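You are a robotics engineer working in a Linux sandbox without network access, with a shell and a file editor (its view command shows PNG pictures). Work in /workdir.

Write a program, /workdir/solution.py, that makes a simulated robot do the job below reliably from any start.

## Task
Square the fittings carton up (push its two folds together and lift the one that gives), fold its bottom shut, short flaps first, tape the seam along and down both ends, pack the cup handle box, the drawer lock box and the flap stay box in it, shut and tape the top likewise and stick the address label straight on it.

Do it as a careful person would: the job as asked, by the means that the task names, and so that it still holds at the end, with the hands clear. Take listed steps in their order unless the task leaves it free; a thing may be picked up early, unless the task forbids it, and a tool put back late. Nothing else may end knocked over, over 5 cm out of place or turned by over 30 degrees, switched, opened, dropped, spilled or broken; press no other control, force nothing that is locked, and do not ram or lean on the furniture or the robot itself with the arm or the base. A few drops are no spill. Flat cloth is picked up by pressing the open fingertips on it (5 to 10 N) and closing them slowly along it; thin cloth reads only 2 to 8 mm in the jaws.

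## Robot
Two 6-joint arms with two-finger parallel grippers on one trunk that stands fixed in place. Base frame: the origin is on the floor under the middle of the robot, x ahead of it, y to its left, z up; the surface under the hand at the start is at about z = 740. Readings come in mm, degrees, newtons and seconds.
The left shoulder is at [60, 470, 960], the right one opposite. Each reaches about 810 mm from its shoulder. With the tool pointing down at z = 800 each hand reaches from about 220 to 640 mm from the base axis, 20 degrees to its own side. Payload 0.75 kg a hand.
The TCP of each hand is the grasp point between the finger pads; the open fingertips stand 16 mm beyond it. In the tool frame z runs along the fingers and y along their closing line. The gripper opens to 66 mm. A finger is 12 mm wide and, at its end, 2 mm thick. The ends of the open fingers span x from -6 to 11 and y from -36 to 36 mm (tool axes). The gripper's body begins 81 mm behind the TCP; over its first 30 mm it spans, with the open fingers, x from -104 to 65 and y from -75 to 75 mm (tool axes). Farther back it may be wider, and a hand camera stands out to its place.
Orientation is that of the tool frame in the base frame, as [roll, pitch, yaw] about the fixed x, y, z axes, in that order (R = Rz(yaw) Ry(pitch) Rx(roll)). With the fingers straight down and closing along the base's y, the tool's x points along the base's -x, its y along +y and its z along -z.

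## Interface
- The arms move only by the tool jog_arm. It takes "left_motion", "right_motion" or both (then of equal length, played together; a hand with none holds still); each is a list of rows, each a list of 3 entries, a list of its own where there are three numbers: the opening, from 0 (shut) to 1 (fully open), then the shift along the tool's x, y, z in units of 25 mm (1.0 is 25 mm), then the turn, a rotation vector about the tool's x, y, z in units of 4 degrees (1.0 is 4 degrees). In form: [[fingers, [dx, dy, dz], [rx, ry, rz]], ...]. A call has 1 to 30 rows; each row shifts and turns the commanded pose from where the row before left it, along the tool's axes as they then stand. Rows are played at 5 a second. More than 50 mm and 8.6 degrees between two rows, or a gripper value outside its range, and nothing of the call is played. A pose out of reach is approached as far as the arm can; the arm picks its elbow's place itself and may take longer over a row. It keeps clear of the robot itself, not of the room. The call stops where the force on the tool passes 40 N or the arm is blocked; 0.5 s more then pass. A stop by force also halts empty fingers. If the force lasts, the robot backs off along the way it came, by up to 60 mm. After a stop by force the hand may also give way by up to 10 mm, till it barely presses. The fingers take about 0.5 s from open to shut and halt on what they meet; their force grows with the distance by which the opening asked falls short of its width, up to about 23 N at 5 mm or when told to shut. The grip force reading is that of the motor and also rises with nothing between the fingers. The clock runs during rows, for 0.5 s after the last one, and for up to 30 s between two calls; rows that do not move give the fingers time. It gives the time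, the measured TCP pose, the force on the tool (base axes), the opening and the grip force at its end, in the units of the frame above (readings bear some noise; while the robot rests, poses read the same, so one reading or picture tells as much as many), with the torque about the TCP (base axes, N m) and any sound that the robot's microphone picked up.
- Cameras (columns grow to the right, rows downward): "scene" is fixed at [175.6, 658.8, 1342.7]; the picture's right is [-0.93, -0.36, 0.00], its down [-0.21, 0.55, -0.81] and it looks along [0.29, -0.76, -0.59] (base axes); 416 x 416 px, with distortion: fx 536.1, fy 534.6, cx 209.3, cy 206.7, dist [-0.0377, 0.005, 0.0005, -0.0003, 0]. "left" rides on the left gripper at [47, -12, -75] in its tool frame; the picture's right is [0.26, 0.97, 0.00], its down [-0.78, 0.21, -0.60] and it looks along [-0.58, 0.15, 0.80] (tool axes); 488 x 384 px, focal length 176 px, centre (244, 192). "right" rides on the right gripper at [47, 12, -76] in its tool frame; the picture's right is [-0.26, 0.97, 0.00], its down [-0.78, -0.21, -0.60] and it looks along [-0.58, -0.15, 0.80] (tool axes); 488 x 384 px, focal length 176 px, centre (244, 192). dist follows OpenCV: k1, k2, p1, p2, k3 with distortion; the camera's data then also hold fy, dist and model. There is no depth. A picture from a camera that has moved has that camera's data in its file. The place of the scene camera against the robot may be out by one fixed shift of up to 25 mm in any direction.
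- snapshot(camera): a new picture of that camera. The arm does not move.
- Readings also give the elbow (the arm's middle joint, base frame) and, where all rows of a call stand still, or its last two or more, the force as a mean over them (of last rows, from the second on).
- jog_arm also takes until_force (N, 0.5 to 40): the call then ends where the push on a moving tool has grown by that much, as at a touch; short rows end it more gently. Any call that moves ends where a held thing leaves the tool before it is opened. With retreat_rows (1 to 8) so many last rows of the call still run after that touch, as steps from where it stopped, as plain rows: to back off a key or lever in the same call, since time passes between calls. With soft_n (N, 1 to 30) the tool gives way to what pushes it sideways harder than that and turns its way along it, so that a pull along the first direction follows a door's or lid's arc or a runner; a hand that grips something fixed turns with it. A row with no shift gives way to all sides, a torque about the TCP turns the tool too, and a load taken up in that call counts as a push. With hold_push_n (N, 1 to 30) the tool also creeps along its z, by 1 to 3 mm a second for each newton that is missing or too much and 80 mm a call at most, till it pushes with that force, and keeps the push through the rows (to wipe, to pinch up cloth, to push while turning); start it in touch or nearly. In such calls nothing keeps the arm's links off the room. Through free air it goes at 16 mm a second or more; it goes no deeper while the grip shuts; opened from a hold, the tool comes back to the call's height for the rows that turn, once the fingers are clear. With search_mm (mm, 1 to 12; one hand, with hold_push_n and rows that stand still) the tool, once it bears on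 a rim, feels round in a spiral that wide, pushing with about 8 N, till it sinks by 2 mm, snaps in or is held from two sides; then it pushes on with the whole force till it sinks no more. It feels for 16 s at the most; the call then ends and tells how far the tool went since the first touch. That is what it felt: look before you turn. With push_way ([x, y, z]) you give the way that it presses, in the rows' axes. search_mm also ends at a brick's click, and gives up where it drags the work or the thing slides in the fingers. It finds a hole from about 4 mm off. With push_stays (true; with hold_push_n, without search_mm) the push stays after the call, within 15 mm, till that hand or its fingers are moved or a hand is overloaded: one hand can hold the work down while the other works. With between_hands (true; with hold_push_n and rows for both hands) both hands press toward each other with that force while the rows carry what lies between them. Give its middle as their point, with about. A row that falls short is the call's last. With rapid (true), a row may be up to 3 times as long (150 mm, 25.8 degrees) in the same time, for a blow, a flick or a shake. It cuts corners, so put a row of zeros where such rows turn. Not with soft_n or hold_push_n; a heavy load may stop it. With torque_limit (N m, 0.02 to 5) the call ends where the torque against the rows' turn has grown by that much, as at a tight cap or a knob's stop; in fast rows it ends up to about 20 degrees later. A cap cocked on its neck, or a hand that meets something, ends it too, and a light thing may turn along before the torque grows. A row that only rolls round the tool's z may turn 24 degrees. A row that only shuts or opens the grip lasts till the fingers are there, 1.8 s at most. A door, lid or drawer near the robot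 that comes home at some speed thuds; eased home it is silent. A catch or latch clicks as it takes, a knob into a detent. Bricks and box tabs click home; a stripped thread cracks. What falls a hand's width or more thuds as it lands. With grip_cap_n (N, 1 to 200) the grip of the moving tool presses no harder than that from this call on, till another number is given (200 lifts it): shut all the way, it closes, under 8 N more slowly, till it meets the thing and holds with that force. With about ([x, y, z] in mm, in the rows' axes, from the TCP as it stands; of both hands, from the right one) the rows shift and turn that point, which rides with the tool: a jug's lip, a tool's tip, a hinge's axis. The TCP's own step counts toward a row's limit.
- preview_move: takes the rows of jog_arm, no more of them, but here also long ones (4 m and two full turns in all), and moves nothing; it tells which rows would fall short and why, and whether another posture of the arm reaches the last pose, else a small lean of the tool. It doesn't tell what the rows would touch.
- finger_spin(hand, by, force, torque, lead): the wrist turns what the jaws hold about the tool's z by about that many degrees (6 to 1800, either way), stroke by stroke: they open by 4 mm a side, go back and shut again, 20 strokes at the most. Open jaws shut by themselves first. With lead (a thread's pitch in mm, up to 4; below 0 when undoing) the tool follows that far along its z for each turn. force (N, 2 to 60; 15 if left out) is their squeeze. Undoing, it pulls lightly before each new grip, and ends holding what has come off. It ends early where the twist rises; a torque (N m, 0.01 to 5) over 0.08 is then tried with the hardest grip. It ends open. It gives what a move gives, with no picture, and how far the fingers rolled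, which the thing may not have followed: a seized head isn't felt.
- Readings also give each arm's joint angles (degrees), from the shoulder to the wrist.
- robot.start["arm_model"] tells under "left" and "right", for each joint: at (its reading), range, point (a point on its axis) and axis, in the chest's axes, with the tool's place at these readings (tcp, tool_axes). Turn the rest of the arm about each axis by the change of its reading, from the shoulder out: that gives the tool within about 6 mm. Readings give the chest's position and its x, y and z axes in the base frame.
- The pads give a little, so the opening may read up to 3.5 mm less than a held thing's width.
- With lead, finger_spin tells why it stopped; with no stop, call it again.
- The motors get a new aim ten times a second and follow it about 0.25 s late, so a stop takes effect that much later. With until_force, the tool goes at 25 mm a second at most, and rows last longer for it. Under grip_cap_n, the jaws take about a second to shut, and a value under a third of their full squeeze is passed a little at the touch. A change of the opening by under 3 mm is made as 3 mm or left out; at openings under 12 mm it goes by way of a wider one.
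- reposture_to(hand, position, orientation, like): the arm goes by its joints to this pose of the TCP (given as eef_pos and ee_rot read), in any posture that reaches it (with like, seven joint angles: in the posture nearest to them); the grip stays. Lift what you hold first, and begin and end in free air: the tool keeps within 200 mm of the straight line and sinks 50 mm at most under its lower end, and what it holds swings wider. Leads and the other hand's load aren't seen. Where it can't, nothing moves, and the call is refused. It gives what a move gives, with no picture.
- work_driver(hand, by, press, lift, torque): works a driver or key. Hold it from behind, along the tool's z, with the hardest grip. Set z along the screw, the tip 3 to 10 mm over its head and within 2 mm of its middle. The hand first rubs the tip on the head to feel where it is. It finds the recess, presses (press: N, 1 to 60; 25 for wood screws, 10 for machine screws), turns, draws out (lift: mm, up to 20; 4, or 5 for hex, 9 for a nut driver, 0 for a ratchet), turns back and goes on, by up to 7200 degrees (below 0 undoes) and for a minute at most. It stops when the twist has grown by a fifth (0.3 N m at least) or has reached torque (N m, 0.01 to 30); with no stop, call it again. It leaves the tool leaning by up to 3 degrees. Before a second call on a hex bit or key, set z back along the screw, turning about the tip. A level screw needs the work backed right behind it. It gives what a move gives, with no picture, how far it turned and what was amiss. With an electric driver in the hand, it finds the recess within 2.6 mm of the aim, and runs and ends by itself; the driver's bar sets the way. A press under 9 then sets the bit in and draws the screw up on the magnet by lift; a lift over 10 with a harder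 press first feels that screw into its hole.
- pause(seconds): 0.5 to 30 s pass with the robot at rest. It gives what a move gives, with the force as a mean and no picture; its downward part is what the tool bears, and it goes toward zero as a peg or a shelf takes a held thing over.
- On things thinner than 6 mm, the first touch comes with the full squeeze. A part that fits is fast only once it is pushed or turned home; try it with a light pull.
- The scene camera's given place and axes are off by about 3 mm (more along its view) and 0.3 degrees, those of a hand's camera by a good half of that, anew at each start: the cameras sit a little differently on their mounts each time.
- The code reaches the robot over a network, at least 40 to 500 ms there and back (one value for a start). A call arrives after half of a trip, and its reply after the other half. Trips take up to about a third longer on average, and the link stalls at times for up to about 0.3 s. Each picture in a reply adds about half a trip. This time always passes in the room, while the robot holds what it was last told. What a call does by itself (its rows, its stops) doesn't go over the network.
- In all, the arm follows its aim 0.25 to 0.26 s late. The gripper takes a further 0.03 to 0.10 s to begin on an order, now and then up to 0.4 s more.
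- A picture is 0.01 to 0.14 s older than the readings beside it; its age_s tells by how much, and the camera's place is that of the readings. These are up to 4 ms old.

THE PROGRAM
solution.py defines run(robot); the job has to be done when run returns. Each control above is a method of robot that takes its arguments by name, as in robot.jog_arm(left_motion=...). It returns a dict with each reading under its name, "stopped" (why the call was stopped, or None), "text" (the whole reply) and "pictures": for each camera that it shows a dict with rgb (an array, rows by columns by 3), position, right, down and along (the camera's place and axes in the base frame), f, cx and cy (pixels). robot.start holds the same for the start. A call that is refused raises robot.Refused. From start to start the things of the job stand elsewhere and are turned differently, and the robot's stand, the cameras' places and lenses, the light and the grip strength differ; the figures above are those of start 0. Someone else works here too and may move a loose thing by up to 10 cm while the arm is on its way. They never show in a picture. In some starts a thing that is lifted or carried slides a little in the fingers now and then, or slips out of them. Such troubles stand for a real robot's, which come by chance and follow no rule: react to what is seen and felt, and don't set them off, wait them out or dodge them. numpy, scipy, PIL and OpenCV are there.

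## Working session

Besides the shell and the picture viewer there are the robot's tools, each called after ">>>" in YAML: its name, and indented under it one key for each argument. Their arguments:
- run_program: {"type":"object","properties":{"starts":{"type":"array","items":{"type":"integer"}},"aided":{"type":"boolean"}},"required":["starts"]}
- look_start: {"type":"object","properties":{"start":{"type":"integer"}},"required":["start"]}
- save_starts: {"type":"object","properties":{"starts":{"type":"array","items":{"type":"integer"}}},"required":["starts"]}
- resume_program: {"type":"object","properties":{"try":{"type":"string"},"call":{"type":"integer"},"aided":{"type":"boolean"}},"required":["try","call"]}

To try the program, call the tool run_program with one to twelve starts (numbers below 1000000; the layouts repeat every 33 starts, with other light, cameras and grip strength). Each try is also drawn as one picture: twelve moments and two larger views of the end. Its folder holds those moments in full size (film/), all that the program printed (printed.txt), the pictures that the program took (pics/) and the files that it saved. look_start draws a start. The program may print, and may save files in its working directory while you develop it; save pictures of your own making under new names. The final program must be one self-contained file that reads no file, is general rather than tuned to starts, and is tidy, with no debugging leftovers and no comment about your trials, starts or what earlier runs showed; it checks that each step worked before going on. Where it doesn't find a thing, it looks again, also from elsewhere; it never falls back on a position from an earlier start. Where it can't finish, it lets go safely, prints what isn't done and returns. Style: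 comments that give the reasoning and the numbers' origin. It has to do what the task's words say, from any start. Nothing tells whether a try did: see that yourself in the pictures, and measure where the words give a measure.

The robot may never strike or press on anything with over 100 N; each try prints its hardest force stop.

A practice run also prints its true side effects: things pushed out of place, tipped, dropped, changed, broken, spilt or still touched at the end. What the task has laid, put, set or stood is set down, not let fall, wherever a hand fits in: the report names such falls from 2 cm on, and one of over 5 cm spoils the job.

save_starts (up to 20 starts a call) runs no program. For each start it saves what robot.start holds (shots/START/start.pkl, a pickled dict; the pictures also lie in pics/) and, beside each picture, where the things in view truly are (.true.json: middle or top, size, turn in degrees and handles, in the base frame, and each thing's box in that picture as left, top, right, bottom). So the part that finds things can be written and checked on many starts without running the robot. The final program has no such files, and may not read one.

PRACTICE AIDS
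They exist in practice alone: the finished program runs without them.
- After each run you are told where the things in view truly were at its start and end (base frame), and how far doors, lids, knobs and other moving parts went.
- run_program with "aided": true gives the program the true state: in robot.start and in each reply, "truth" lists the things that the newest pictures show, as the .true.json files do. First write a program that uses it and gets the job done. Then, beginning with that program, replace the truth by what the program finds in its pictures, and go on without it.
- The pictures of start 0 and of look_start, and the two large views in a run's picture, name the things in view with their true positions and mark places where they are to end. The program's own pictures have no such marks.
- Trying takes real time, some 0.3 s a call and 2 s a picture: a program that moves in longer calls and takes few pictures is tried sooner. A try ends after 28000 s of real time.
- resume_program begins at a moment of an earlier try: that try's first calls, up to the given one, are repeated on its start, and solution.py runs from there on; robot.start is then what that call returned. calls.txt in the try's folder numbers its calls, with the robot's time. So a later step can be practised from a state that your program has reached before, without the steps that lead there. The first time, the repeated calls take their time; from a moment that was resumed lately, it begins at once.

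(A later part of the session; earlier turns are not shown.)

View /workdir/tmp/a.png

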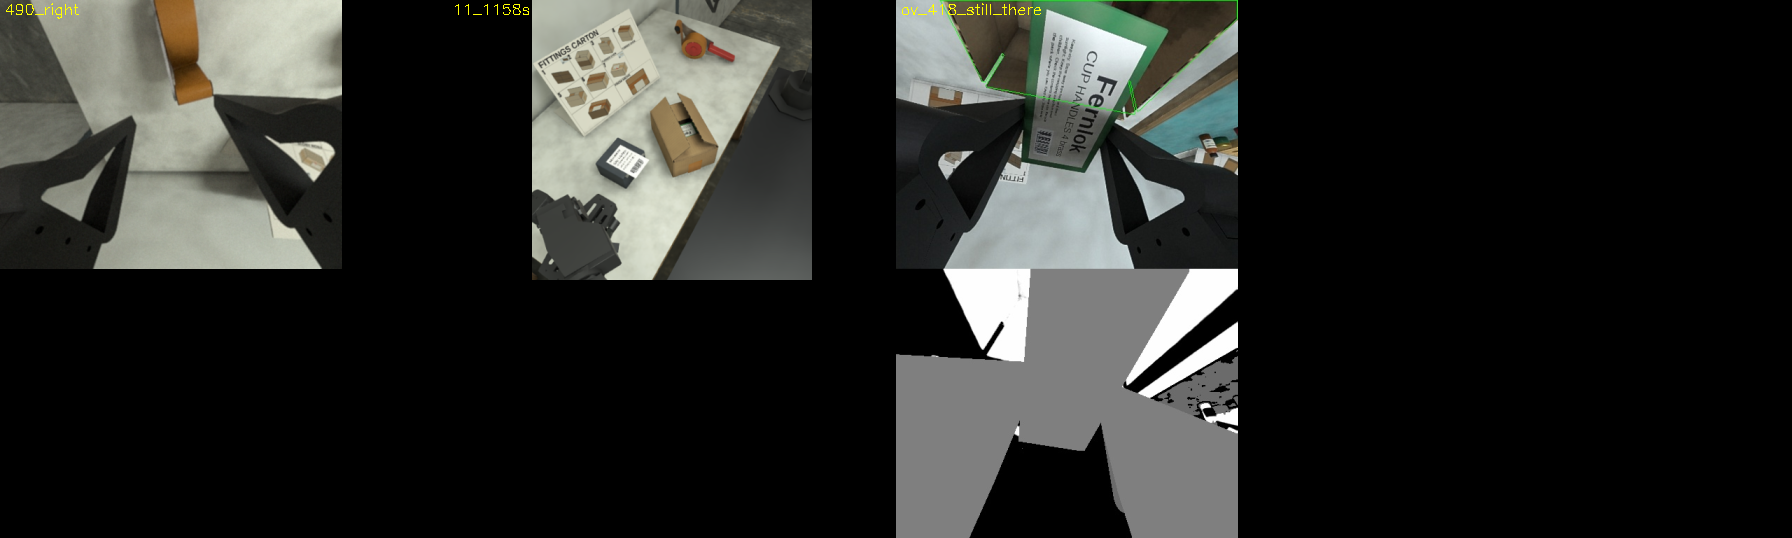

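```bash
cd /workdir; wc -l src/*; cat src/3_things.py
```

```text
   377 src/1_motion.py
   207 src/2_sight.py
   296 src/3_things.py
   279 src/4_job.py
   337 src/5_carton.py
   206 src/6_tape.py
   240 src/7_run.py
  1942 total


# ---------------------------------------------------------------- the things and their shapes

CORNERS = np.array(list(product((-0.5, 0.5), repeat=3)))
RING = np.array([(cos(a), sin(a), z) for a in range(0, 360, 15) for z in (-0.5, 0.5)])
BOXES = {"red": (90, 45, 35), "blue": (85, 52, 40), "green": (100, 55, 42)}   # in the order of packing
BOX_NAMES = {"blue": "drawer lock box", "red": "flap stay box", "green": "cup handle box"}


def placed(parts, p, R):
    return [p + corners @ R.T for corners in parts]


class Block(NamedTuple):
    """A cuboid that stands on the table, its length along the yaw."""
    x: float
    y: float
    yaw: float
    length: float
    width: float
    height: float

    def at(self, along=0.0, across=0.0, z=TABLE):
        return point(self, z) + heading(self.yaw) * along + heading(self.yaw + 90) * across

    def corners(self):
        return self.at(z=TABLE + self.height / 2) + CORNERS * self[3:] @ turn(Z, self.yaw).T

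    def rim(self):
        """Points round its foot."""
        return np.array([self.at(a * self.length, b * self.width) for side in (-0.5, 0.5)
                         for share in np.linspace(-0.5, 0.5, 9) for a, b in ((side, share), (share, side))])

    def distance(self, points):
        beyond = np.abs((points - self.at(z=TABLE + self.height / 2)) @ turn(Z, self.yaw)) - np.divide(self[3:], 2)
        return float(np.linalg.norm(np.maximum(beyond, 0), axis=-1).min())


# Points on the outside of a hand, from the fingertips: a finger's wedge, with the jaws shut, and the rest.
FINGER = np.array([(x * (8 + 0.35 * back), 3 + 0.4 * back, -back) for back in range(0, 73, 8) for x in (-1, 0, 1)])
HAND = np.array([*product((0, 43), range(-75, 76, 25), [-97]),                 # the fingers' rail
                 *product([65], (-25, 25), [-97]),                             # the camera
                 *product([-104], (-22, 22), (-116, -156)),                    # the housing opposite it
                 *product((-30, 30), (-30, 30), (-140, -180, -220, -245))])    # the wrist


def hand(aims):
    return np.concatenate([aim.p + points @ aim.R.T for aim in aims
                           for finger in [FINGER + Y * aim.gap / 2] for points in (finger, finger * (1, -1, 1), HAND)])


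# The carton's walls are 220 and 150 long and 101 high; the flaps are 76 deep and the board 3 thick.
LONG, SHORT, FLAP = 220.0, 150.0, 76.0
HINGE_LONG, HINGE_SHORT = 50.5, 47.0   # from the walls' middle
STRAIGHT, SHUT = (0, 0, 0), (90, 90, 90)


def carton_parts(shear, upper, lower):
    """Walls and flaps round the z axis, the long walls along x. Shear is the angle at the first fold:
    0 flat, 90 square. upper and lower tell how far the short flaps and each long one are folded."""
    slant = SHORT * heading(180 - shear)
    folds = np.array([X * LONG, X * LONG + slant, slant, 0 * X]) - (X * LONG + slant) / 2
    parts = [folds]   # what is seen through the tube takes on its colour, so it counts as closed
    for k in range(4):
        a, b = folds[k], folds[(k + 1) % 4]
        along = unit(b - a)
        out, hinge = np.array([along[1], -along[0], 0]), HINGE_LONG if k % 2 else HINGE_SHORT
        middle, length = (a + b) / 2 + 1.5 * out, size(b - a)
        parts.append(middle + CORNERS @ [along * (length + 3), out * 3, Z * 2 * hinge])
        for up, angles in ((Z, upper), (-Z, lower)):
            angle = angles[(0, 1, 0, 2)[k]]
            way, face = up * cos(angle) - out * sin(angle), out * cos(angle) + up * sin(angle)
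            parts.append(middle + up * hinge + way * FLAP / 2 + CORNERS @ [along * (length - 4), face * 3, way * FLAP])
    return parts


class Carton(NamedTuple):
    """The carton, with its long walls along the yaw. It stands with one end up, or it lies on a long
    wall: then `upper` is the end that points away from the robot when the yaw is 90."""
    x: float
    y: float
    yaw: float
    shear: float = 90.0
    short: float = 0.0        # how far the upper flaps are folded
    long_left: float = 0.0
    long_right: float = 0.0
    lying: float = 0.0
    lower_shut: float = 0.0

    @property
    def u(self):
        return heading(self.yaw)

    @property
    def n(self):
        return heading(self.yaw - 90)

    @property
    def middle(self):
        """The middle of the walls."""
        if self.lying:
            return point(self, TABLE + 3.5 + SHORT / 2 * sin(self.shear))
        return point(self, TABLE + (52.5 if self.lower_shut else 126.0))

    @property
    def top(self):
        """The middle of the upper end, once that is shut."""
        return self.middle + Z * (HINGE_LONG + 3.5)

    def block(self):
        """What it takes up of the room, flaps and all."""
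        corners = (np.concatenate(self.parts()) - point(self, TABLE)) @ turn(Z, self.yaw)
        return Block(*self[:3], *2 * np.abs(corners[:, :2]).max(0), corners[:, 2].max())

    def parts(self):
        R = np.column_stack([self.u, Z, self.n]) if self.lying else turn(Z, self.yaw)
        return placed(carton_parts(self.shear, self[4:7], SHUT if self.lower_shut else STRAIGHT), self.middle, R)

    def put(self, xy, yaw):
        return self._replace(x=xy[0], y=xy[1], yaw=yaw)

    def towards(self, goal, share):
        x, y, yaw = np.add(self[:3], np.subtract(goal[:3], self[:3]) * share)
        return self.put((x, y), yaw)


# The tape gun in its own axes: from the handle's middle, x to the head, y to the side of the roll.
GUN = [CORNERS * (124, 20, 30) + (5, 0, 0), RING * (52, 52, 48) + (133, 26.5, 0)]
ROLLER = np.array([236.0, -32.5, 0])


class Gun(NamedTuple):
    """The tape gun on the table; `side` is 1 with the roll on its left, -1 when it is turned over."""
    x: float
    y: float
    yaw: float
    side: float = 1.0

    def pose(self):
        return point(self, TABLE + 29), turn(Z, self.yaw) @ np.diag([1, self.side, self.side])

    def blocks(self):
        p, R = self.pose()
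        return [Block(*(p + R @ middle)[:2], self.yaw, *sides) for middle, sides in (((3, 0, 0), (130, 20, 45)), ((160, 18, 0), (180, 130, 58)))]


def feeder_shape(numbers):
    """The dark feeder, 118 by 120 and 73 high, hidden in part by the label that sticks out at its front."""
    feeder = Block(*numbers, 116, 118, 73)
    return [feeder.corners()], [feeder.at(-26, 0, 815.5) + CORNERS * (114, 76, 0) @ turn(Z, feeder.yaw).T]


# ---------------------------------------------------------------- finding them

def find_table(views):
    """The table's near edge (x) and left edge (y): beyond them it is dark or coloured.
    What lies in the robot's shadow or out of sight isn't counted on."""
    grid, votes = level_grid((130, 560), (-450, 600), TABLE), -0.1
    for view in views:
        pale = np.where(view.saturation > 0.22, -1, np.clip((view.light - 0.52) / 0.1, -1, 1))
        votes += view.sample(np.where(view.evidence("card", *BOXES) > 0, 0.1, pale), grid)
    votes = np.clip(votes, -1, 1)
    near = np.cumsum(votes[:140].sum(0)).argmin()
    left = np.cumsum(votes[:, near:].sum(1)).argmax()
    return grid[left, near, :2]


def find_feeder(views, xs, ys):
    match = Match(views, [view.darkness() for view in views], feeder_shape)
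    numbers = max((match.best([(*xy, yaw) for yaw in range(-45, 46, 15)], (10, 10, 8), 2)
                   for xy in match.spots(45, 110, 4, xs, ys)), key=match.agreement)
    demand(match.agreement(numbers) > 0.5, "the label feeder isn't to be seen")
    return Block(*numbers, 118, 120, 75)


def find_box(views, colour, behind, near=None, floor=TABLE):
    """A box on any of its faces, hidden in part by the things that it may be behind; close to `near`, if that is given."""
    length, width, height = BOXES[colour]
    match = Match(views, [view.evidence(colour, filled=True, behind=behind) for view in views],
                  lambda box: ([Block(*box).corners() + Z * (floor - TABLE)],))
    if near:
        found = [match.refine(near, (6, 6, 6, 0, 0, 0))]
    else:
        faces = ((length, width, height), (length, height, width), (width, height, length))
        found = [match.best([(*xy, yaw, *face) for yaw in range(0, 180, 30)], (8, 8, 15, 0, 0, 0), 2)
                 for xy in match.spots(floor - TABLE + 20, 60) for face in faces]
    # Seen aslant, a box on its side has nearly the outline of a flat one, which is by far the likelier.
    box = max(found, key=lambda box: match.score(box) * (1.06 if box[5] == height else 1))
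    demand(match.agreement(box) > 0.5, f"the {BOX_NAMES[colour]} isn't to be seen")
    return Block(*box)


def find_gun(views, near=None):
    match = Match(views, [view.evidence("red", "tape") for view in views], lambda gun: (placed(GUN, *Gun(*gun).pose()),))
    gun = match.refine(near, (6, 6, 3, 0)) if near else None
    if not near or match.agreement(gun) < 0.88:   # the roll shows most: the rest is swung round it
        roll = Match(views, match.layers, lambda xy: ([RING * (52, 52, 48) + point(xy, TABLE + 29)],))
        xy = roll.best(roll.spots(30, 100), (15, 15))
        gun = max((match.best([(*(xy - (Gun(0, 0, yaw, side).pose()[1] @ GUN[1].mean(0))[:2]), yaw, side) for yaw in range(0, 360, 4)],
                              (6, 6, 3, 0), 2) for side in (1, -1)), key=match.score)
    demand(match.agreement(gun) > 0.8, "the tape gun isn't to be seen")
    return Gun(gun[0], gun[1], wrap(gun[2]), gun[3])


def find_grasp(views, tips, axes, grasp, behind):
    """Where the fingertips are on the gun that they hold: it may have slid between them, and turned. The hand's
    own camera sees it large but end on; the other hand's sees it from the side, which counts for far more."""
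    def slipped(numbers):
        return grasp[0] + (numbers[0], 0, numbers[1]), turn(Y, numbers[2]) @ grasp[1]

    def shape(numbers):
        p, R = slipped(numbers)
        return (placed(GUN, tips - axes @ R.T @ p, axes @ R.T),)

    match = Match(views, [view.evidence("red", "tape", behind=hiding) for view, hiding in zip(views, ((), behind))], shape, (0.05, 1))
    numbers = match.best([(along, 0, by) for along in range(-90, 11, 10) for by in (-15, 0, 15)], (5, 4, 4))
    demand(match.agreement(numbers) > 0.8, "the tape gun isn't to be seen in the jaws")
    return slipped(numbers)


def find_carton(views, *expected, behind=()):
    """The carton in one of the expected states, near its expected place or else anywhere."""
    match = Match(views, [view.evidence("card", behind=behind) for view in views], lambda carton: (Carton(*carton).parts(),))

    def spread(carton):   # only long flaps that have been creased and aren't taped can stand at any angle
        loose = 8 * (10 < carton.long_left < 80)
        return 8, 8, 4, 0 if carton.lower_shut or carton.long_left > 80 else 4, 0, loose, loose, 0, 0

    # From its ends, a lying tube that leans one way looks much like one that leans the other.
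    expected += tuple(carton._replace(shear=60) for carton in expected if carton.lying and carton.shear > 70 and not carton.lower_shut)
    found = [match.refine(carton, spread(carton)) for carton in expected]
    if max(map(match.agreement, found)) < 0.9:
        found += [match.best([carton.put(xy, carton.yaw + by) for xy in match.spots(40, 200, 2) for by in range(-90, 90, 20)],
                             np.multiply(spread(carton), 2)) for carton in expected]
    carton = Carton(*max(found, key=match.score))
    # Loose flaps don't stay as low as 65 degrees, and one that seems to stand edge on to both cameras isn't there.
    shut = carton._replace(long_left=90, long_right=90)
    if max(carton.long_left, carton.long_right) > 65 and match.score(shut) > match.score(carton) - 500:
        carton = Carton(*match.refine(shut, spread(shut)))
    demand(match.agreement(carton) > 0.8, "the carton isn't to be seen as it should be")
    return carton


def find_flat_carton(views):
    """The flat carton, its yaw towards the fold that has the short wall on top. The outline is the same
    either way round; the slots between the flaps, 150 from that fold, tell which."""
    carton = find_carton(views, Carton(400, -250, 90, shear=3, lying=1))

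    def slots(side):
        grid = np.array([[point(carton, 751) + carton.u * side * along + carton.n * across for along in range(25, 46)]
                         for across in (*range(-120, -60, 4), *range(60, 120, 4))])
        lights = [view.sample(view.light, grid) for view in views]
        return np.mean([1 - row.min() / np.median(row) for light in lights for row in light if row.min() > 0])

    return carton if slots(1) > slots(-1) else carton._replace(yaw=carton.yaw + 180)


def tape_seen(views, carton):
    """The taped shares of the seam and of the upper 30 mm of both end walls. Tape is redder than
    the card beside it, by 6 to 20 percent, or else it shines."""
    def share(line, views):
        grid = line + np.array([-8, 8, -45, 45])[:, None, None] * carton.n
        looks = [(view.sample((rgb[..., 0] + 4) / (rgb[..., 1] + 4), grid), view.sample(view.light, grid))
                 for view in views for rgb in [cv2.blur(view.rgb.astype(np.float32), (3, 3))]]
        return np.any([(red[:2] > 1.04 * red[2:].max(0)) & (red[2:].max(0) > 0.9) | (light[:2] > 1.15 * light[2:].max(0)) & (red[2:].min(0) > 0.9)
                       for red, light in looks], 0).all(0).mean()

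    legs = [share(carton.top + 113 * side * carton.u - np.outer(range(10, 31, 2), Z),
                  [view for view in views if (view.p - carton.top) @ carton.u * side > 113]) for side in (-1, 1)]
    return share(carton.top + np.outer(range(-100, 101, 4), carton.u), views), *legs


def label_on_feeder(view, feeder):
    """Whether the feeder's top is white in the middle and dark at the sides."""
    middle, sides = (view.sample(view.light, np.array([[feeder.at(along, across, 814) for across in rows] for along in range(-50, 20, 5)]))
                     for rows in (range(-25, 26, 5), (-50, 50)))
    return np.mean(middle > 0.6) > 0.5 and np.mean(sides < 0.5) > 0.6


def label_skew(views, carton):
    """The angle between the carton and the label, 114 by 76: the patch on its top that isn't card."""
    def patch(along, across, skew, sides=(114, 76, 0)):
        return [carton.top + along * carton.u + across * carton.n + CORNERS * sides @ turn(Z, carton.yaw + skew).T]

    match = Match(views, [-view.evidence("card") * view.outline(patch(0, 0, 0, (LONG, SHORT, 0))) for view in views],
                  lambda numbers: (patch(*numbers),))
    numbers = match.best([(0, across, skew) for across in (0, 35) for skew in (-20, 0, 20)], (8, 8, 5))
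    demand(match.agreement(numbers) > 0.7, "the label isn't on the carton")
    return numbers[2]


def still_there(views, carton, behind=()):
    match = Match(views, [view.evidence("card", behind=behind) for view in views], lambda carton: (Carton(*carton).parts(),))
    seen = match.refine(carton, (6, 6, 3, 0, 0, 0, 0, 0, 0), 1)
    return match.agreement(seen) > 0.85 and size((seen - carton)[:3] * (1, 1, 2)) < 12
```

```bash
cd /workdir; cat src/2_sight.py; cat src/4_job.py
```

```text
# ---------------------------------------------------------------- pictures

# Hue, its tolerance in degrees, and the saturation at a thing's edge: about half of its own.
TINTS = {"card": (32, 14, 0.17), "tape": (29, 10, 0.45), "red": (3, 12, 0.22),
         "green": (134, 24, 0.17), "blue": (220, 20, 0.17)}


class View:
    """A picture from a hand's camera, with the camera's true place."""

    def __init__(self, picture, arm, body):
        self.rgb, self.arm, self.readings = np.asarray(picture["rgb"]), arm, body.joints(arm)
        U, _, V = np.linalg.svd(np.column_stack([picture["right"], picture["down"], picture["along"]]))
        self.p, self.R = self.given = np.array(picture["position"], float), U @ V
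        self.f, self.centre = picture["f"], np.array([picture["cx"], picture["cy"]]) - 0.5
        # The hand's own fingers, wedges that widen from the tips, hide a part of the picture.
        (p, R), half = body.read(arm), body.gap(arm) / 2
        wedge = np.array([(x, half + y, z) for back, front, thick, z in ((-4, 9, 3, 17), (-11, 30, 30, -55), (-10, 20, 60, -80))
                          for x in (back, front) for y in (0, thick)])
        self.clear = grown(self.outline([p + wedge * (1, side, 1) @ R.T for side in (1, -1)]), 2) == 0
        self.p, self.R = self.seat(arm.offset, arm.mount)
        # Table and walls are nearly white and fill most of the picture: they give the colour cast.
        lit = self.rgb[::3, ::3].reshape(-1, 3).astype(np.float32)
        casts = np.log(lit[(lit.max(1) < 250) & (lit.min(1) > 70)])
        casts -= casts.mean(1, keepdims=True)
        for reach in (0.12, 0.06, 0.04):
            near = casts[np.abs(casts - arm.cast).max(1) < reach]
            if len(near) > 1500:
                arm.cast = np.median(near, 0)
        balanced = cv2.GaussianBlur(self.rgb / np.exp(arm.cast) / 255, (0, 0), 0.6).astype(np.float32)
        self.hue, saturation, value = cv2.split(cv2.cvtColor(balanced, cv2.COLOR_RGB2HSV))
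        self.light = value / np.percentile(value, 85)
        self.saturation = saturation * self.light / (self.light + 0.08)   # the dark is too noisy to have a colour

    def seat(self, offset, mount):
        p, R = corrected(self.arm, self.readings, offset, *self.given)
        return p + R @ mount[:3], R @ rotation(mount[3:])

    def rays(self, pixels):
        """Lines of sight in the camera's axes."""
        return np.column_stack([(pixels - self.centre) / self.f, np.ones(len(pixels))])

    def pixels(self, points):
        seen = (points - self.p) @ self.R
        return seen[..., :2] / np.maximum(seen[..., 2:], 4) * self.f + self.centre

    def sample(self, layer, points):
        """A layer's values at a grid of points; nought where the camera doesn't see them."""
        return cv2.remap((layer * self.clear).astype(np.float32), self.pixels(points).astype(np.float32), None, cv2.INTER_LINEAR)

    def outline(self, parts, covers=()):
        """The pixels that show one of these convex parts and none of the covers."""
        canvas = np.zeros(self.rgb.shape[:2], np.uint8)
        for value, bodies in ((1, parts), (0, covers)):
            for corners in bodies:
                cv2.fillConvexPoly(canvas, cv2.convexHull((self.pixels(corners) * 16).astype(np.int32)), value, shift=4)
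        return canvas

    def tint(self, name):
        """From -1 to 1: whether a pixel has this colour."""
        hue, tolerance, edge = TINTS[name]
        fitting = np.clip(2 - 1.5 * np.abs(wrap(self.hue - hue)) / tolerance, 0, 1)
        return np.clip((self.saturation * fitting - edge) / 0.08, -1, 1)

    def evidence(self, *names, filled=False, behind=()):
        """What each pixel says for or against a thing of these colours being there. The bare table
        speaks against it; dark or otherwise coloured things hardly do, for they may stand in front."""
        votes, clear = np.max([self.tint(name) for name in names], 0), self.clear & (grown(self.outline(behind), 3) == 0)
        if filled:   # a box is a coloured frame round white print
            solid = np.zeros(votes.shape, np.uint8)
            for contour in cv2.findContours(grown((votes > 0) & clear, 2), cv2.RETR_EXTERNAL, cv2.CHAIN_APPROX_SIMPLE)[0]:
                cv2.fillConvexPoly(solid, cv2.convexHull(contour), 1)
            votes[grown(1 - solid, 3) == 0] = 1
        bare = (self.light > 0.42) & (self.saturation < 0.3)
        return (np.where((votes < 0) & ~bare, 0.15 * votes, votes) * clear).astype(np.float32)

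    def darkness(self):
        votes = np.clip((0.5 - cv2.medianBlur(self.light, 5)) / 0.15, -1, 1)
        return (np.where(self.saturation < 0.3, votes, -0.15) * self.clear).astype(np.float32)


def level_grid(xs, ys, z):
    return np.stack(np.meshgrid(np.arange(*xs, 5.0), np.arange(*ys, 5.0), [z]), -1)[:, :, 0]


def grown(mask, pixels):
    return cv2.dilate(mask.astype(np.uint8), np.ones((2 * pixels + 1,) * 2, np.uint8))


def landmarks(view, tilt):
    """Lines of sight to the marks in a picture, and their looks. The picture is first redrawn for a
    camera that points down, tipped ahead by `tilt`, so that a surface looks alike from everywhere."""
    side, f = 720, 200
    to_ray = view.R.T @ frame(X * sin(tilt) - Z * cos(tilt), -Y) @ [[1, 0, -side / 2], [0, 1, -side / 2], [0, 0, f]]
    rays = np.dstack([*np.meshgrid(range(side), range(side)), np.ones((side, side))]) @ to_ray.T
    source = (rays[..., :2] / np.maximum(rays[..., 2:], 1) * view.f + view.centre).astype(np.float32)
    grey = cv2.createCLAHE(2.0, (4, 3)).apply(cv2.cvtColor(view.rgb, cv2.COLOR_RGB2GRAY))
    grey = cv2.remap(grey, source, None, cv2.INTER_CUBIC, borderMode=cv2.BORDER_REPLICATE)
    hidden = cv2.remap(view.clear.astype(np.uint8), source, None, cv2.INTER_NEAREST) == 0
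    sift = cv2.SIFT_create(2500, contrastThreshold=0.012, enable_precise_upscale=True)
    upright = {spot.pt: cv2.KeyPoint(*spot.pt, spot.size, 0, 0, spot.octave) for spot in sift.detect(grey, 1 - grown(hidden, 4))}
    spots, looks = sift.compute(grey, list(upright.values()))
    rays = np.array([(*spot.pt, 1) for spot in spots]) @ to_ray.T
    return rays / np.linalg.norm(rays, axis=1, keepdims=True), np.sqrt(looks / looks.sum(1, keepdims=True))


def calibrate(arms, views):
    """Finds each joint's zero and each camera's seat: with the right ones, all lines of sight to the
    same mark meet in a point. Gives the number of marks that both cameras have seen."""
    rays, owner, links = [], [], []
    for tilt in (0, 55):   # square on to the table, and to the leaflet
        found = []
        for number, view in enumerate(views):
            sights, looks = landmarks(view, tilt)
            found.append((len(rays), looks))
            rays += list(sights)
            owner += [number] * len(sights)
        for (first, a), (second, b) in combinations(found, 2):
            unlike = np.sqrt(np.maximum(2 - 2 * a @ b.T, 0))
            best, two = unlike.argmin(1), np.partition(unlike, 1, axis=1)
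            sure = np.flatnonzero((two[:, 0] < 0.8 * two[:, 1]) & (unlike.argmin(0)[best] == np.arange(len(a))))
            links += zip(first + sure, second + best[sure])
    rays, owner, links = np.array(rays), np.array(owner), np.array(links)
    # What to expect: degrees for the six joints, then mm and degrees for the camera's seat.
    spread = np.array([[1, 0.3, 0.3, 2.2, 2, 3], [1.3, 1.3, 1.8, 0.18, 0.18, 0.18]])

    def misses(x, sights, mark):
        """By how many pixels each line of sight misses its mark."""
        errors = dict(zip(arms, x.reshape(2, 2, 6) * spread))
        p, R = (np.array(part)[owner[sights]] for part in zip(*(view.seat(*errors[view.arm]) for view in views)))
        way, gather = np.einsum("nij,nj->ni", R, rays[sights]), csr_matrix((np.ones(len(mark)), (mark, np.arange(len(mark)))))
        across, far = np.eye(3) - way[:, :, None] * way[:, None], np.ones(len(mark))
        for _ in range(2):   # the second time, the nearer cameras count for more
            weighted = across / far[:, None, None] ** 2
            A = (gather @ weighted.reshape(-1, 9)).reshape(-1, 3, 3) + 1e-14 * np.eye(3)
            places = np.linalg.solve(A, (gather @ np.einsum("nij,nj->ni", weighted, p))[..., None])[mark, :, 0]
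            far = np.maximum(np.sum((places - p) * way, 1), 30)
        return np.cross(way, places - p) * (views[0].f / far[:, None]), far

    def settle(x, sights, mark, scales):
        for scale in scales:   # wrong matches count less and less
            miss, far = misses(x, sights, mark)
            J = np.column_stack([(misses(x + step, sights, mark)[0] - miss).ravel() / 0.01 for step in 0.01 * np.eye(24)])
            badness = np.bincount(mark, np.sum(miss ** 2, 1) + 1e4 * ((far < 60) | (far > 1500))) / np.bincount(mark)
            weight = np.repeat((1.5 * scale * (1 + badness[mark] / scale ** 2)) ** -2, 3)
            x = x - np.linalg.solve(J.T @ (J * weight[:, None]) + np.eye(24), J.T @ (weight * miss.ravel()) + x)
        return x, badness < 0.6

    # Pairs first. Joined up over many pictures, the good ones also tell how far off each mark is.
    x, good = settle(np.zeros(24), links.ravel(), np.repeat(np.arange(len(links)), 2), (8, 8, 4, 4, 2, 1, 1, 0.5))
    sights = np.unique(links[good])
    groups = connected_components(csr_matrix((np.ones(good.sum()), links[good].T), (len(rays),) * 2))[1]
    mark = np.unique(groups[sights], return_inverse=True)[1]
    x, good = settle(x, sights, mark, (3, 2, 1, 1, 0.6, 0.6, 0.6))
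    for arm, (offset, mount) in zip(arms, x.reshape(2, 2, 6) * spread):
        arm.offset, arm.mount = offset, mount
    for view in views:
        view.p, view.R = view.seat(view.arm.offset, view.arm.mount)
    sides = np.bincount(mark, [views[number].arm.side for number in owner[sights]])
    return int(np.sum(good & (np.abs(sides) < np.bincount(mark))))


class Match:
    """Lays the outline of a model, shape(numbers) -> (parts, covers), over the evidence in some views."""

    def __init__(self, views, layers, shape, weights=None):
        self.views, self.layers, self.shape, self.weights = views, layers, shape, weights or [1] * len(views)

    def score(self, numbers):
        model = self.shape(numbers)
        return sum(weight * float(np.vdot(layer, view.outline(*model))) for view, layer, weight in zip(self.views, self.layers, self.weights))

    def refine(self, guess, spread, rounds=2):
        """Climbs from the guess. Numbers with no spread stay; those that the views leave open keep near the guess."""
        guess, free = np.array(guess, float), np.diag(spread)[np.nonzero(spread)]
        x = np.zeros(len(free))
        for reach in (1, 0.4, 0.2)[:rounds]:
            x = minimize(lambda x: x @ x - self.score(guess + x @ free), x, method="Nelder-Mead",
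                         options=dict(initial_simplex=x + reach * np.vstack([0 * x, np.eye(len(x))]), xatol=0.03, fatol=3)).x
        return guess + x @ free

    def best(self, guesses, spread, tries=3):
        """Refines the most promising of the guesses and gives the best outcome."""
        rough = [self.refine(guess, spread, 1) for guess in sorted(guesses, key=self.score)[-tries:]]
        return self.refine(max(rough, key=self.score), np.divide(spread, 2))

    def agreement(self, numbers):
        """From 0 to 1: the pixels that agree, against those that disagree within or close round the outline."""
        agree, disagree = 0, 150
        for view, layer in zip(self.views, self.layers):
            inside = view.outline(*self.shape(numbers))
            rim = grown(inside, 6) - inside
            agree += np.sum(layer * inside > 0.5)
            disagree += np.sum(layer * inside < -0.5) + np.sum(layer * rim > 0.5)
        return agree / (agree + disagree)

    def spots(self, height, width, count=3, xs=(150, 800), ys=(-850, 520)):
        """The places on the table where most of the views show the thing's colour."""
        grid = level_grid(xs, ys, TABLE + height)
        votes = sum(view.sample(np.maximum(layer, -0.5), grid) for view, layer in zip(self.views, self.layers))
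        votes, found = cv2.GaussianBlur(np.maximum(votes, 0), (0, 0), width / 20), []
        for _ in range(count):
            found.append(grid.reshape(-1, 3)[votes.argmax(), :2])
            votes[np.linalg.norm(grid[..., :2] - found[-1], axis=-1) < width] = -1
        return found


# ---------------------------------------------------------------- the job

# Survey poses: the tips' place, the way and angle of the lean, and a roll about the fingers. Between
# them every joint turns widely, and both cameras see the leaflet, the boxes and the carton.
SURVEY = {"left": [((300, 230, 980), 0, -12, 0), ((400, 330, 970), -75, 40, 0), ((450, 150, 940), -100, 25, -30),
                   ((350, 30, 950), -10, 35, 0), ((300, 120, 1000), 30, 20, 20), ((430, 200, 1010), -30, -5, 0)],
          "right": [((300, -300, 980), 0, -12, 0), ((420, -470, 970), 60, 35, 0), ((470, -300, 950), 100, 25, 30),
                    ((340, -240, 950), 15, 35, 0), ((300, -400, 1000), -25, 15, -20), ((430, -480, 1010), 20, -5, 0)]}
REST = {"left": (310, 330, 1000.0), "right": (310, -450, 1000.0)}
DEPTH, OFF_MIDDLE = 25.0, 12.0   # the fingertips on a box: below its top, and from its middle when it is packed
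PLATE = Block(60, 0, 0, 240, 1300, 150)   # the arms' base plate, with the 20 mm that the robot keeps from it


def gaze(target, way, tilt, far):
    """The fingers point at the target: the camera sees best along them."""
    R = lean(heading(way), tilt)
    return Aim(target - R @ (20, 0, far), R, JAWS)


def reachable(arm, aims, room=5):
    aims = [aims] if isinstance(aims, Aim) else aims
    return any(arm.follow(q, aims[1:]) > room for q in arm.solve(*aims[0][:2]))


class Hands:
    """Ways of moving and looking that all the steps share."""

    plate = PLATE

    def __init__(self, robot):
        self.body = Body(robot)
        self.left, self.right = self.arms = self.body.arms
        self.move, self.rise = self.body.move, self.body.rise

    def both(self, pose, *stations):
        """The plan that takes each arm through pose(arm, *station) for each station."""
        return {arm: [pose(arm, *station) for station in stations] for arm in self.arms}

    def approach(self, plan, **options):
        """Through free air to the plan's first aims, and on through the rest, ready for exact work."""
        self.body.enter(plan)
        if any(len(aims) > 1 for aims in plan.values()):
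            self.move(plan, **options)
        self.body.trim(*plan)

    def settle(self, arm):
        """In free air: friction leaves a hand up to 5 mm off its aim, which is asked for again till it is there."""
        for _ in range(3):
            if size(self.body.lag(arm)) > 1.5:
                self.body.trim(arm)
                self.move({arm: arm.aim})

    def bear(self, plan, force):
        """From 9 mm above its aim each hand sinks till it presses with this force; gives how far above the aim
        that is. Fingertips that can't slide are stiff, 4 N for each mm, so no picture is exact enough for it."""
        free, heights = {arm: self.body.force(arm)[2] for arm in plan}, dict.fromkeys(plan, 9.0)
        for _ in range(14):
            self.move({arm: aim.moved(Z * heights[arm]) for arm, aim in plan.items()}, 8)
            missing = {arm: force - self.body.force(arm)[2] + free[arm] for arm in plan}
            if max(missing.values()) < 0:
                return heights
            for arm in plan:
                heights[arm] -= np.clip(missing[arm] / 3, 1.5, 4) * (missing[arm] >= 0)
        raise Hitch("there is nothing under the fingertips")

    def look(self, plan):
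        self.body.enter(plan)
        return self.pictures(*plan)

    def vantage(self, arm, target, way, tilt, far=210):
        """The pose for a look at the target that comes nearest to this way and tilt."""
        for back, (swing, by) in product((0, 80, 160), sorted(product(range(-60, 61, 15), range(-20, 51, 10)), key=size)):
            aim = gaze(target, way + swing, tilt + by, far + back)
            if reachable(arm, aim, 10):
                return aim
        raise Hitch(f"the {arm.name} hand can't get a look at {target.round()}")

    def pictures(self, *arms):
        return [self.body.picture(arm) for arm in arms]

    def grip(self, arm, gap=0):
        self.move({arm: arm.aim.opened(gap)}, rest=3)

    def rest(self, *arms):
        """Up, and out of the way of the other arm."""
        for arm in arms:
            self.rise(arm)
        self.body.enter({arm: Aim(np.array(REST[arm.name]), lean(X, 0), JAWS) for arm in arms})

    def withdraw(self):
        """After a hitch: lets go, and backs out along the fingers."""
        self.body.take_stock()
        for arm in self.arms:
            arm.load = 0.0, np.zeros(3)
            for way_out in (lambda: self.grip(arm, min(JAWS, self.body.gap(arm) + 25)),
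                            lambda: self.move({arm: arm.aim.moved(Z * 15 - arm.aim.R[:, 2] * 50)}, mm=12),
                            lambda: self.rest(arm)):
                with suppress(Hitch):
                    way_out()

    def attempt(self, step, *arguments, tries=4):
        """Every step begins by looking, so after a hitch it can simply be begun again. The robot keeps off its
        plate by its readings, which are out by a centimetre: where it objects, the plate is given more room."""
        for tries_left in range(tries - 1, -1, -1):
            try:
                return step(*arguments)
            except Hitch as hitch:
                print(f"{step.__name__.replace('_', ' ')}: {hitch}")
                self.plate = self.plate._replace(x=self.plate.x + 8) if "robot's body" in str(hitch) else PLATE
                self.withdraw()
                if not tries_left:
                    raise


class Bench(Hands):
    """What is known of the things on the table, and the handling of the small boxes."""

    kerb = 165   # boxes to the left of this leave the hands all the room that they can use; it gives way on a narrow table

    def survey(self):
        views = self.pictures(*self.arms)
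        for poses in zip(SURVEY["left"], SURVEY["right"]):
            views += self.look({arm: Aim(np.array(p, float), lean(heading(way), tilt) @ turn(Z, roll))
                                for arm, (p, way, tilt, roll) in zip(self.arms, poses)})
        demand(calibrate(self.arms, views) > 40, "too little is to be seen to check the arms by")
        for arm in self.arms:
            self.body.reckon(arm)
        self.near_edge, self.left_edge = find_table(views)
        self.feeder = find_feeder(views[::2], (self.near_edge + 120, 780), (-100, self.left_edge - 40))
        self.screen = np.concatenate(feeder_shape(self.feeder[:3]))
        self.boxes = {colour: find_box(views[2::2], colour, self.screen) for colour in BOXES}
        self.gun = find_gun(views[1::2])
        self.carton = find_flat_carton(views[1::2])

    def sweep(self, arm):
        """Views of this arm's side of the table, for a thing that isn't where it was."""
        self.rest(*self.arms)
        return [view for p, way, tilt, roll in SURVEY[arm.name]
                for view in self.look({arm: Aim(np.array(p, float) + Z * 60, lean(heading(way), tilt) @ turn(Z, roll))})]

    def obstacles(self, *but):
        label = Block(*self.feeder.at(-70)[:2], self.feeder.yaw, 28, 76, 76)
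        return [self.feeder, label, *self.gun.blocks()] + [box for colour, box in self.boxes.items() if colour not in but]

    def clear(self, aims, *but):
        points = hand(aims)
        return all(thing.distance(points) > 4 for thing in [self.plate, *self.obstacles(*but)])

    def drag(self, routes, force=7):
        """Presses the shut fingertips on a thing's top and draws it along the routes."""
        self.approach({arm: [aims[0].moved(Z * 90), aims[0].moved(Z * 25)] for arm, aims in routes.items()})
        heights = self.bear({arm: aims[0] for arm, aims in routes.items()}, 4)
        self.move({arm: [aim._replace(push=force * (0.4 * unit(aims[-1].p - aims[0].p + 1e-3) - Z)).moved(Z * heights[arm]) for aim in aims]
                   for arm, aims in routes.items()}, 14, 5)
        self.move({arm: [Aim(arm.aim.p + Z * up, arm.aim.R) for up in (8, 90)] for arm in routes}, 20)

    def pressing(self, arm, places, top, but=None, tilts=(15, 0, -20, 30, 45, 55)):
        """Aims for dragging through these places, leaning no more than need be; None if there are none."""
        for tilt, swing in product(tilts, (0, 25, -25, 50, -50)):
            aims = [Aim(point(xy, top), lean(heading(bearing(point(xy, 0) - arm.shoulder) + swing), tilt), 0) for xy in places]
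            if reachable(arm, [aims[0].moved(Z * 90), *aims, aims[-1].moved(Z * 90)]) and self.clear(aims, but):
                return aims
        return None

    # ---- boxes

    def grip_on(self, box, way, offset, tilt=0, slack=20):
        """Jaws across the box, `offset` from its middle along `way`."""
        way = heading(box.yaw + way)
        return Aim(point(box.at() + way * offset, TABLE + box.height - DEPTH), lean(way, tilt), min(JAWS, box.width + slack))

    def can_grip(self, aim, *gone):
        return self.clear([aim], *gone) and reachable(self.left, [aim.moved(Z * 120), aim])

    def grips(self, colour, box):
        return ((way, offset, tilt, slack) for slack, tilt, offset, way in product((20, 9), (0, 20, 35), (0, 20, -20), (0, 180))
                if self.can_grip(self.grip_on(box, way, offset, tilt, slack), colour))

    def packing_grips(self, colour, box, margin=0):
        """The ways in which it can be gripped for packing, when the carton stands by and the boxes before it are gone."""
        gone = list(BOXES)[:list(BOXES).index(colour) + 1]
        carton = self.carton if self.carton.lower_shut else Carton(max(305, self.near_edge + 90), 10, 90, lower_shut=1)
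        return [way for way in (0, 180) if self.can_grip(aim := self.grip_on(box, way, OFF_MIDDLE, 0, 20 + 2 * margin), *gone)
                and carton.block().distance(hand([aim])) > 4 + margin]

    def locate(self, colour):
        """Looks at a box from above its last place, and for it if it isn't there."""
        box = self.boxes[colour]
        views = self.look({self.left: self.vantage(self.left, box.at(), bearing(box.at() - self.left.shoulder), 10, 190)})
        try:
            self.boxes[colour] = find_box(views, colour, self.screen)
        except Hitch:
            self.boxes[colour] = find_box(self.sweep(self.left), colour, self.screen)

    def take(self, colour, *grip):
        """Grips a box, after a last look from just above it."""
        arm, box = self.left, self.boxes[colour]
        self.rise(arm, 880)
        self.approach({arm: [self.grip_on(box, *grip).moved(Z * up) for up in (120, 70)]})
        seen = self.boxes[colour] = find_box(self.pictures(arm), colour, self.screen, box)
        demand(size(np.subtract(seen, box)[:3]) < 15, f"the {BOX_NAMES[colour]} has been moved")
        aim = self.grip_on(seen, *grip)
        self.approach({arm: aim.moved(Z * 32)}, mm=15)
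        self.move({arm: aim}, mm=10)
        self.grip(arm)
        demand(abs(self.body.gap(arm) - box.width + 2) < 5, f"the {BOX_NAMES[colour]} isn't in the jaws")

    def parking(self, colour):
        """Places on the left of the table, clear of the hands' work on the carton. The nearest come first,
        but a row that is filled from the near edge on leaves the most room for the others."""
        box = self.boxes[colour]
        spots = [box._replace(x=x, y=y, yaw=yaw) for x in np.arange(260, 640, 15) for y in np.arange(155, 420, 15) for yaw in (0, 45, 90, 135)]
        spots.sort(key=lambda spot: size(np.subtract(spot, box)[:2]) + spot.x + abs(spot.yaw - 90) / 2)
        for self.kerb in range(self.kerb, 119, -15):
            if found := list(islice((spot for spot in spots if self.parked(colour, spot, 6)), 12)):
                return found
        return []

    def parked(self, colour, box, margin=0):
        """It lies beyond the kerb, can be gripped when its turn comes, and leaves room to grip those before it."""
        rim, before = box.rim(), [self.boxes[other] for other in list(self.boxes)[:list(self.boxes).index(colour)]]
        return (rim[:, 1].min() > self.kerb + margin and box.y < self.left_edge - 25 - margin and box.x > self.near_edge + 25 + margin
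                and all(thing.distance(rim) > 15 + 2 * margin for thing in self.obstacles(colour))
                and self.packing_grips(colour, box, margin)
                and all(box.distance(hand([self.grip_on(other, way, OFF_MIDDLE)])) > 4 + margin
                        for other in before if other.y > self.kerb for way in (0, 180)))

    def park(self, colour):
        """Sets a box aside. One that the fingers can't get round is first drawn out by its top."""
        self.locate(colour)
        for _ in range(5):
            box = self.boxes[colour]
            if self.parked(colour, box):
                return
            grips = list(self.grips(colour, box))
            for spot, grip, by in ((spot, grip, by) for spot in self.parking(colour) for grip in grips for by in (0, 180)):
                spot = spot._replace(yaw=spot.yaw + by)
                start, end = self.grip_on(box, *grip), self.grip_on(spot, *grip)
                passed = [thing.height for thing in self.obstacles(colour)
                          if thing.distance(np.linspace(box.at(), spot.at(), 12)) < 70]
                route = [aim.moved(Z * up).opened(0) for aim, up in zip((start, start, end, end), (0, *[max(passed, default=12) + 15] * 2, 12))]
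                passing = [Aim(*between(*route[1:3], share), box.width) for share in np.linspace(0, 1, 7)]
                if self.can_grip(end, colour) and self.clear(passing, colour) and reachable(self.left, [start.moved(Z * 120), *route]):
                    self.take(colour, *grip)
                    self.boxes[colour] = box._replace(x=(box.x + spot.x) / 2, y=(box.y + spot.y) / 2)
                    self.move({self.left: route[1:]}, mm=25, holding=box.width)
                    self.move({self.left: end.opened(0)}, mm=5, rest=0)
                    self.grip(self.left, end.gap)
                    self.move({self.left: end.moved(Z * 90)}, mm=20)
                    self.boxes[colour] = spot
                    self.boxes[colour] = find_box(self.pictures(self.left), colour, self.screen, spot)
                    break
            else:
                self.draw_out(colour)
        demand(self.parked(colour, self.boxes[colour]), f"the {BOX_NAMES[colour]} is still in the way")

    def draw_out(self, colour):
        """Either hand draws it to the nearest place where the left one can grip it, if need be pushing the carton."""
        box = self.boxes[colour]
        for avoided, far, way, arm in product(([self.carton.block()], []), (40, 80, 120, 160), range(0, 360, 20), self.arms):
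            places = np.linspace(box.at(), box.at() + far * heading(way), 5)
            goal, swept = box._replace(x=places[-1, 0], y=places[-1, 1]), np.concatenate([box.rim() + place - box.at() for place in places[1:]])
            if (goal.x > self.near_edge + 20 and goal.y < self.left_edge - 30
                    and all(thing.distance(swept) > 3 for thing in self.obstacles(colour) + avoided)
                    and len(list(islice(self.grips(colour, goal), 4))) == 4
                    and (aims := self.pressing(arm, places - 8 * heading(way), TABLE + box.height, colour))):
                self.rest(*self.arms)
                self.drag({arm: aims}, 8)
                self.boxes[colour] = goal
                self.rest(self.right)
                return self.locate(colour)
        raise Hitch(f"the {BOX_NAMES[colour]} can't be got at")

    def clear_the_way(self):
        for colour in sorted(self.boxes, key=lambda colour: size(self.boxes[colour].at() - (250, 300, TABLE))):
            if not self.parked(colour, self.boxes[colour]):
                self.attempt(self.park, colour)
```

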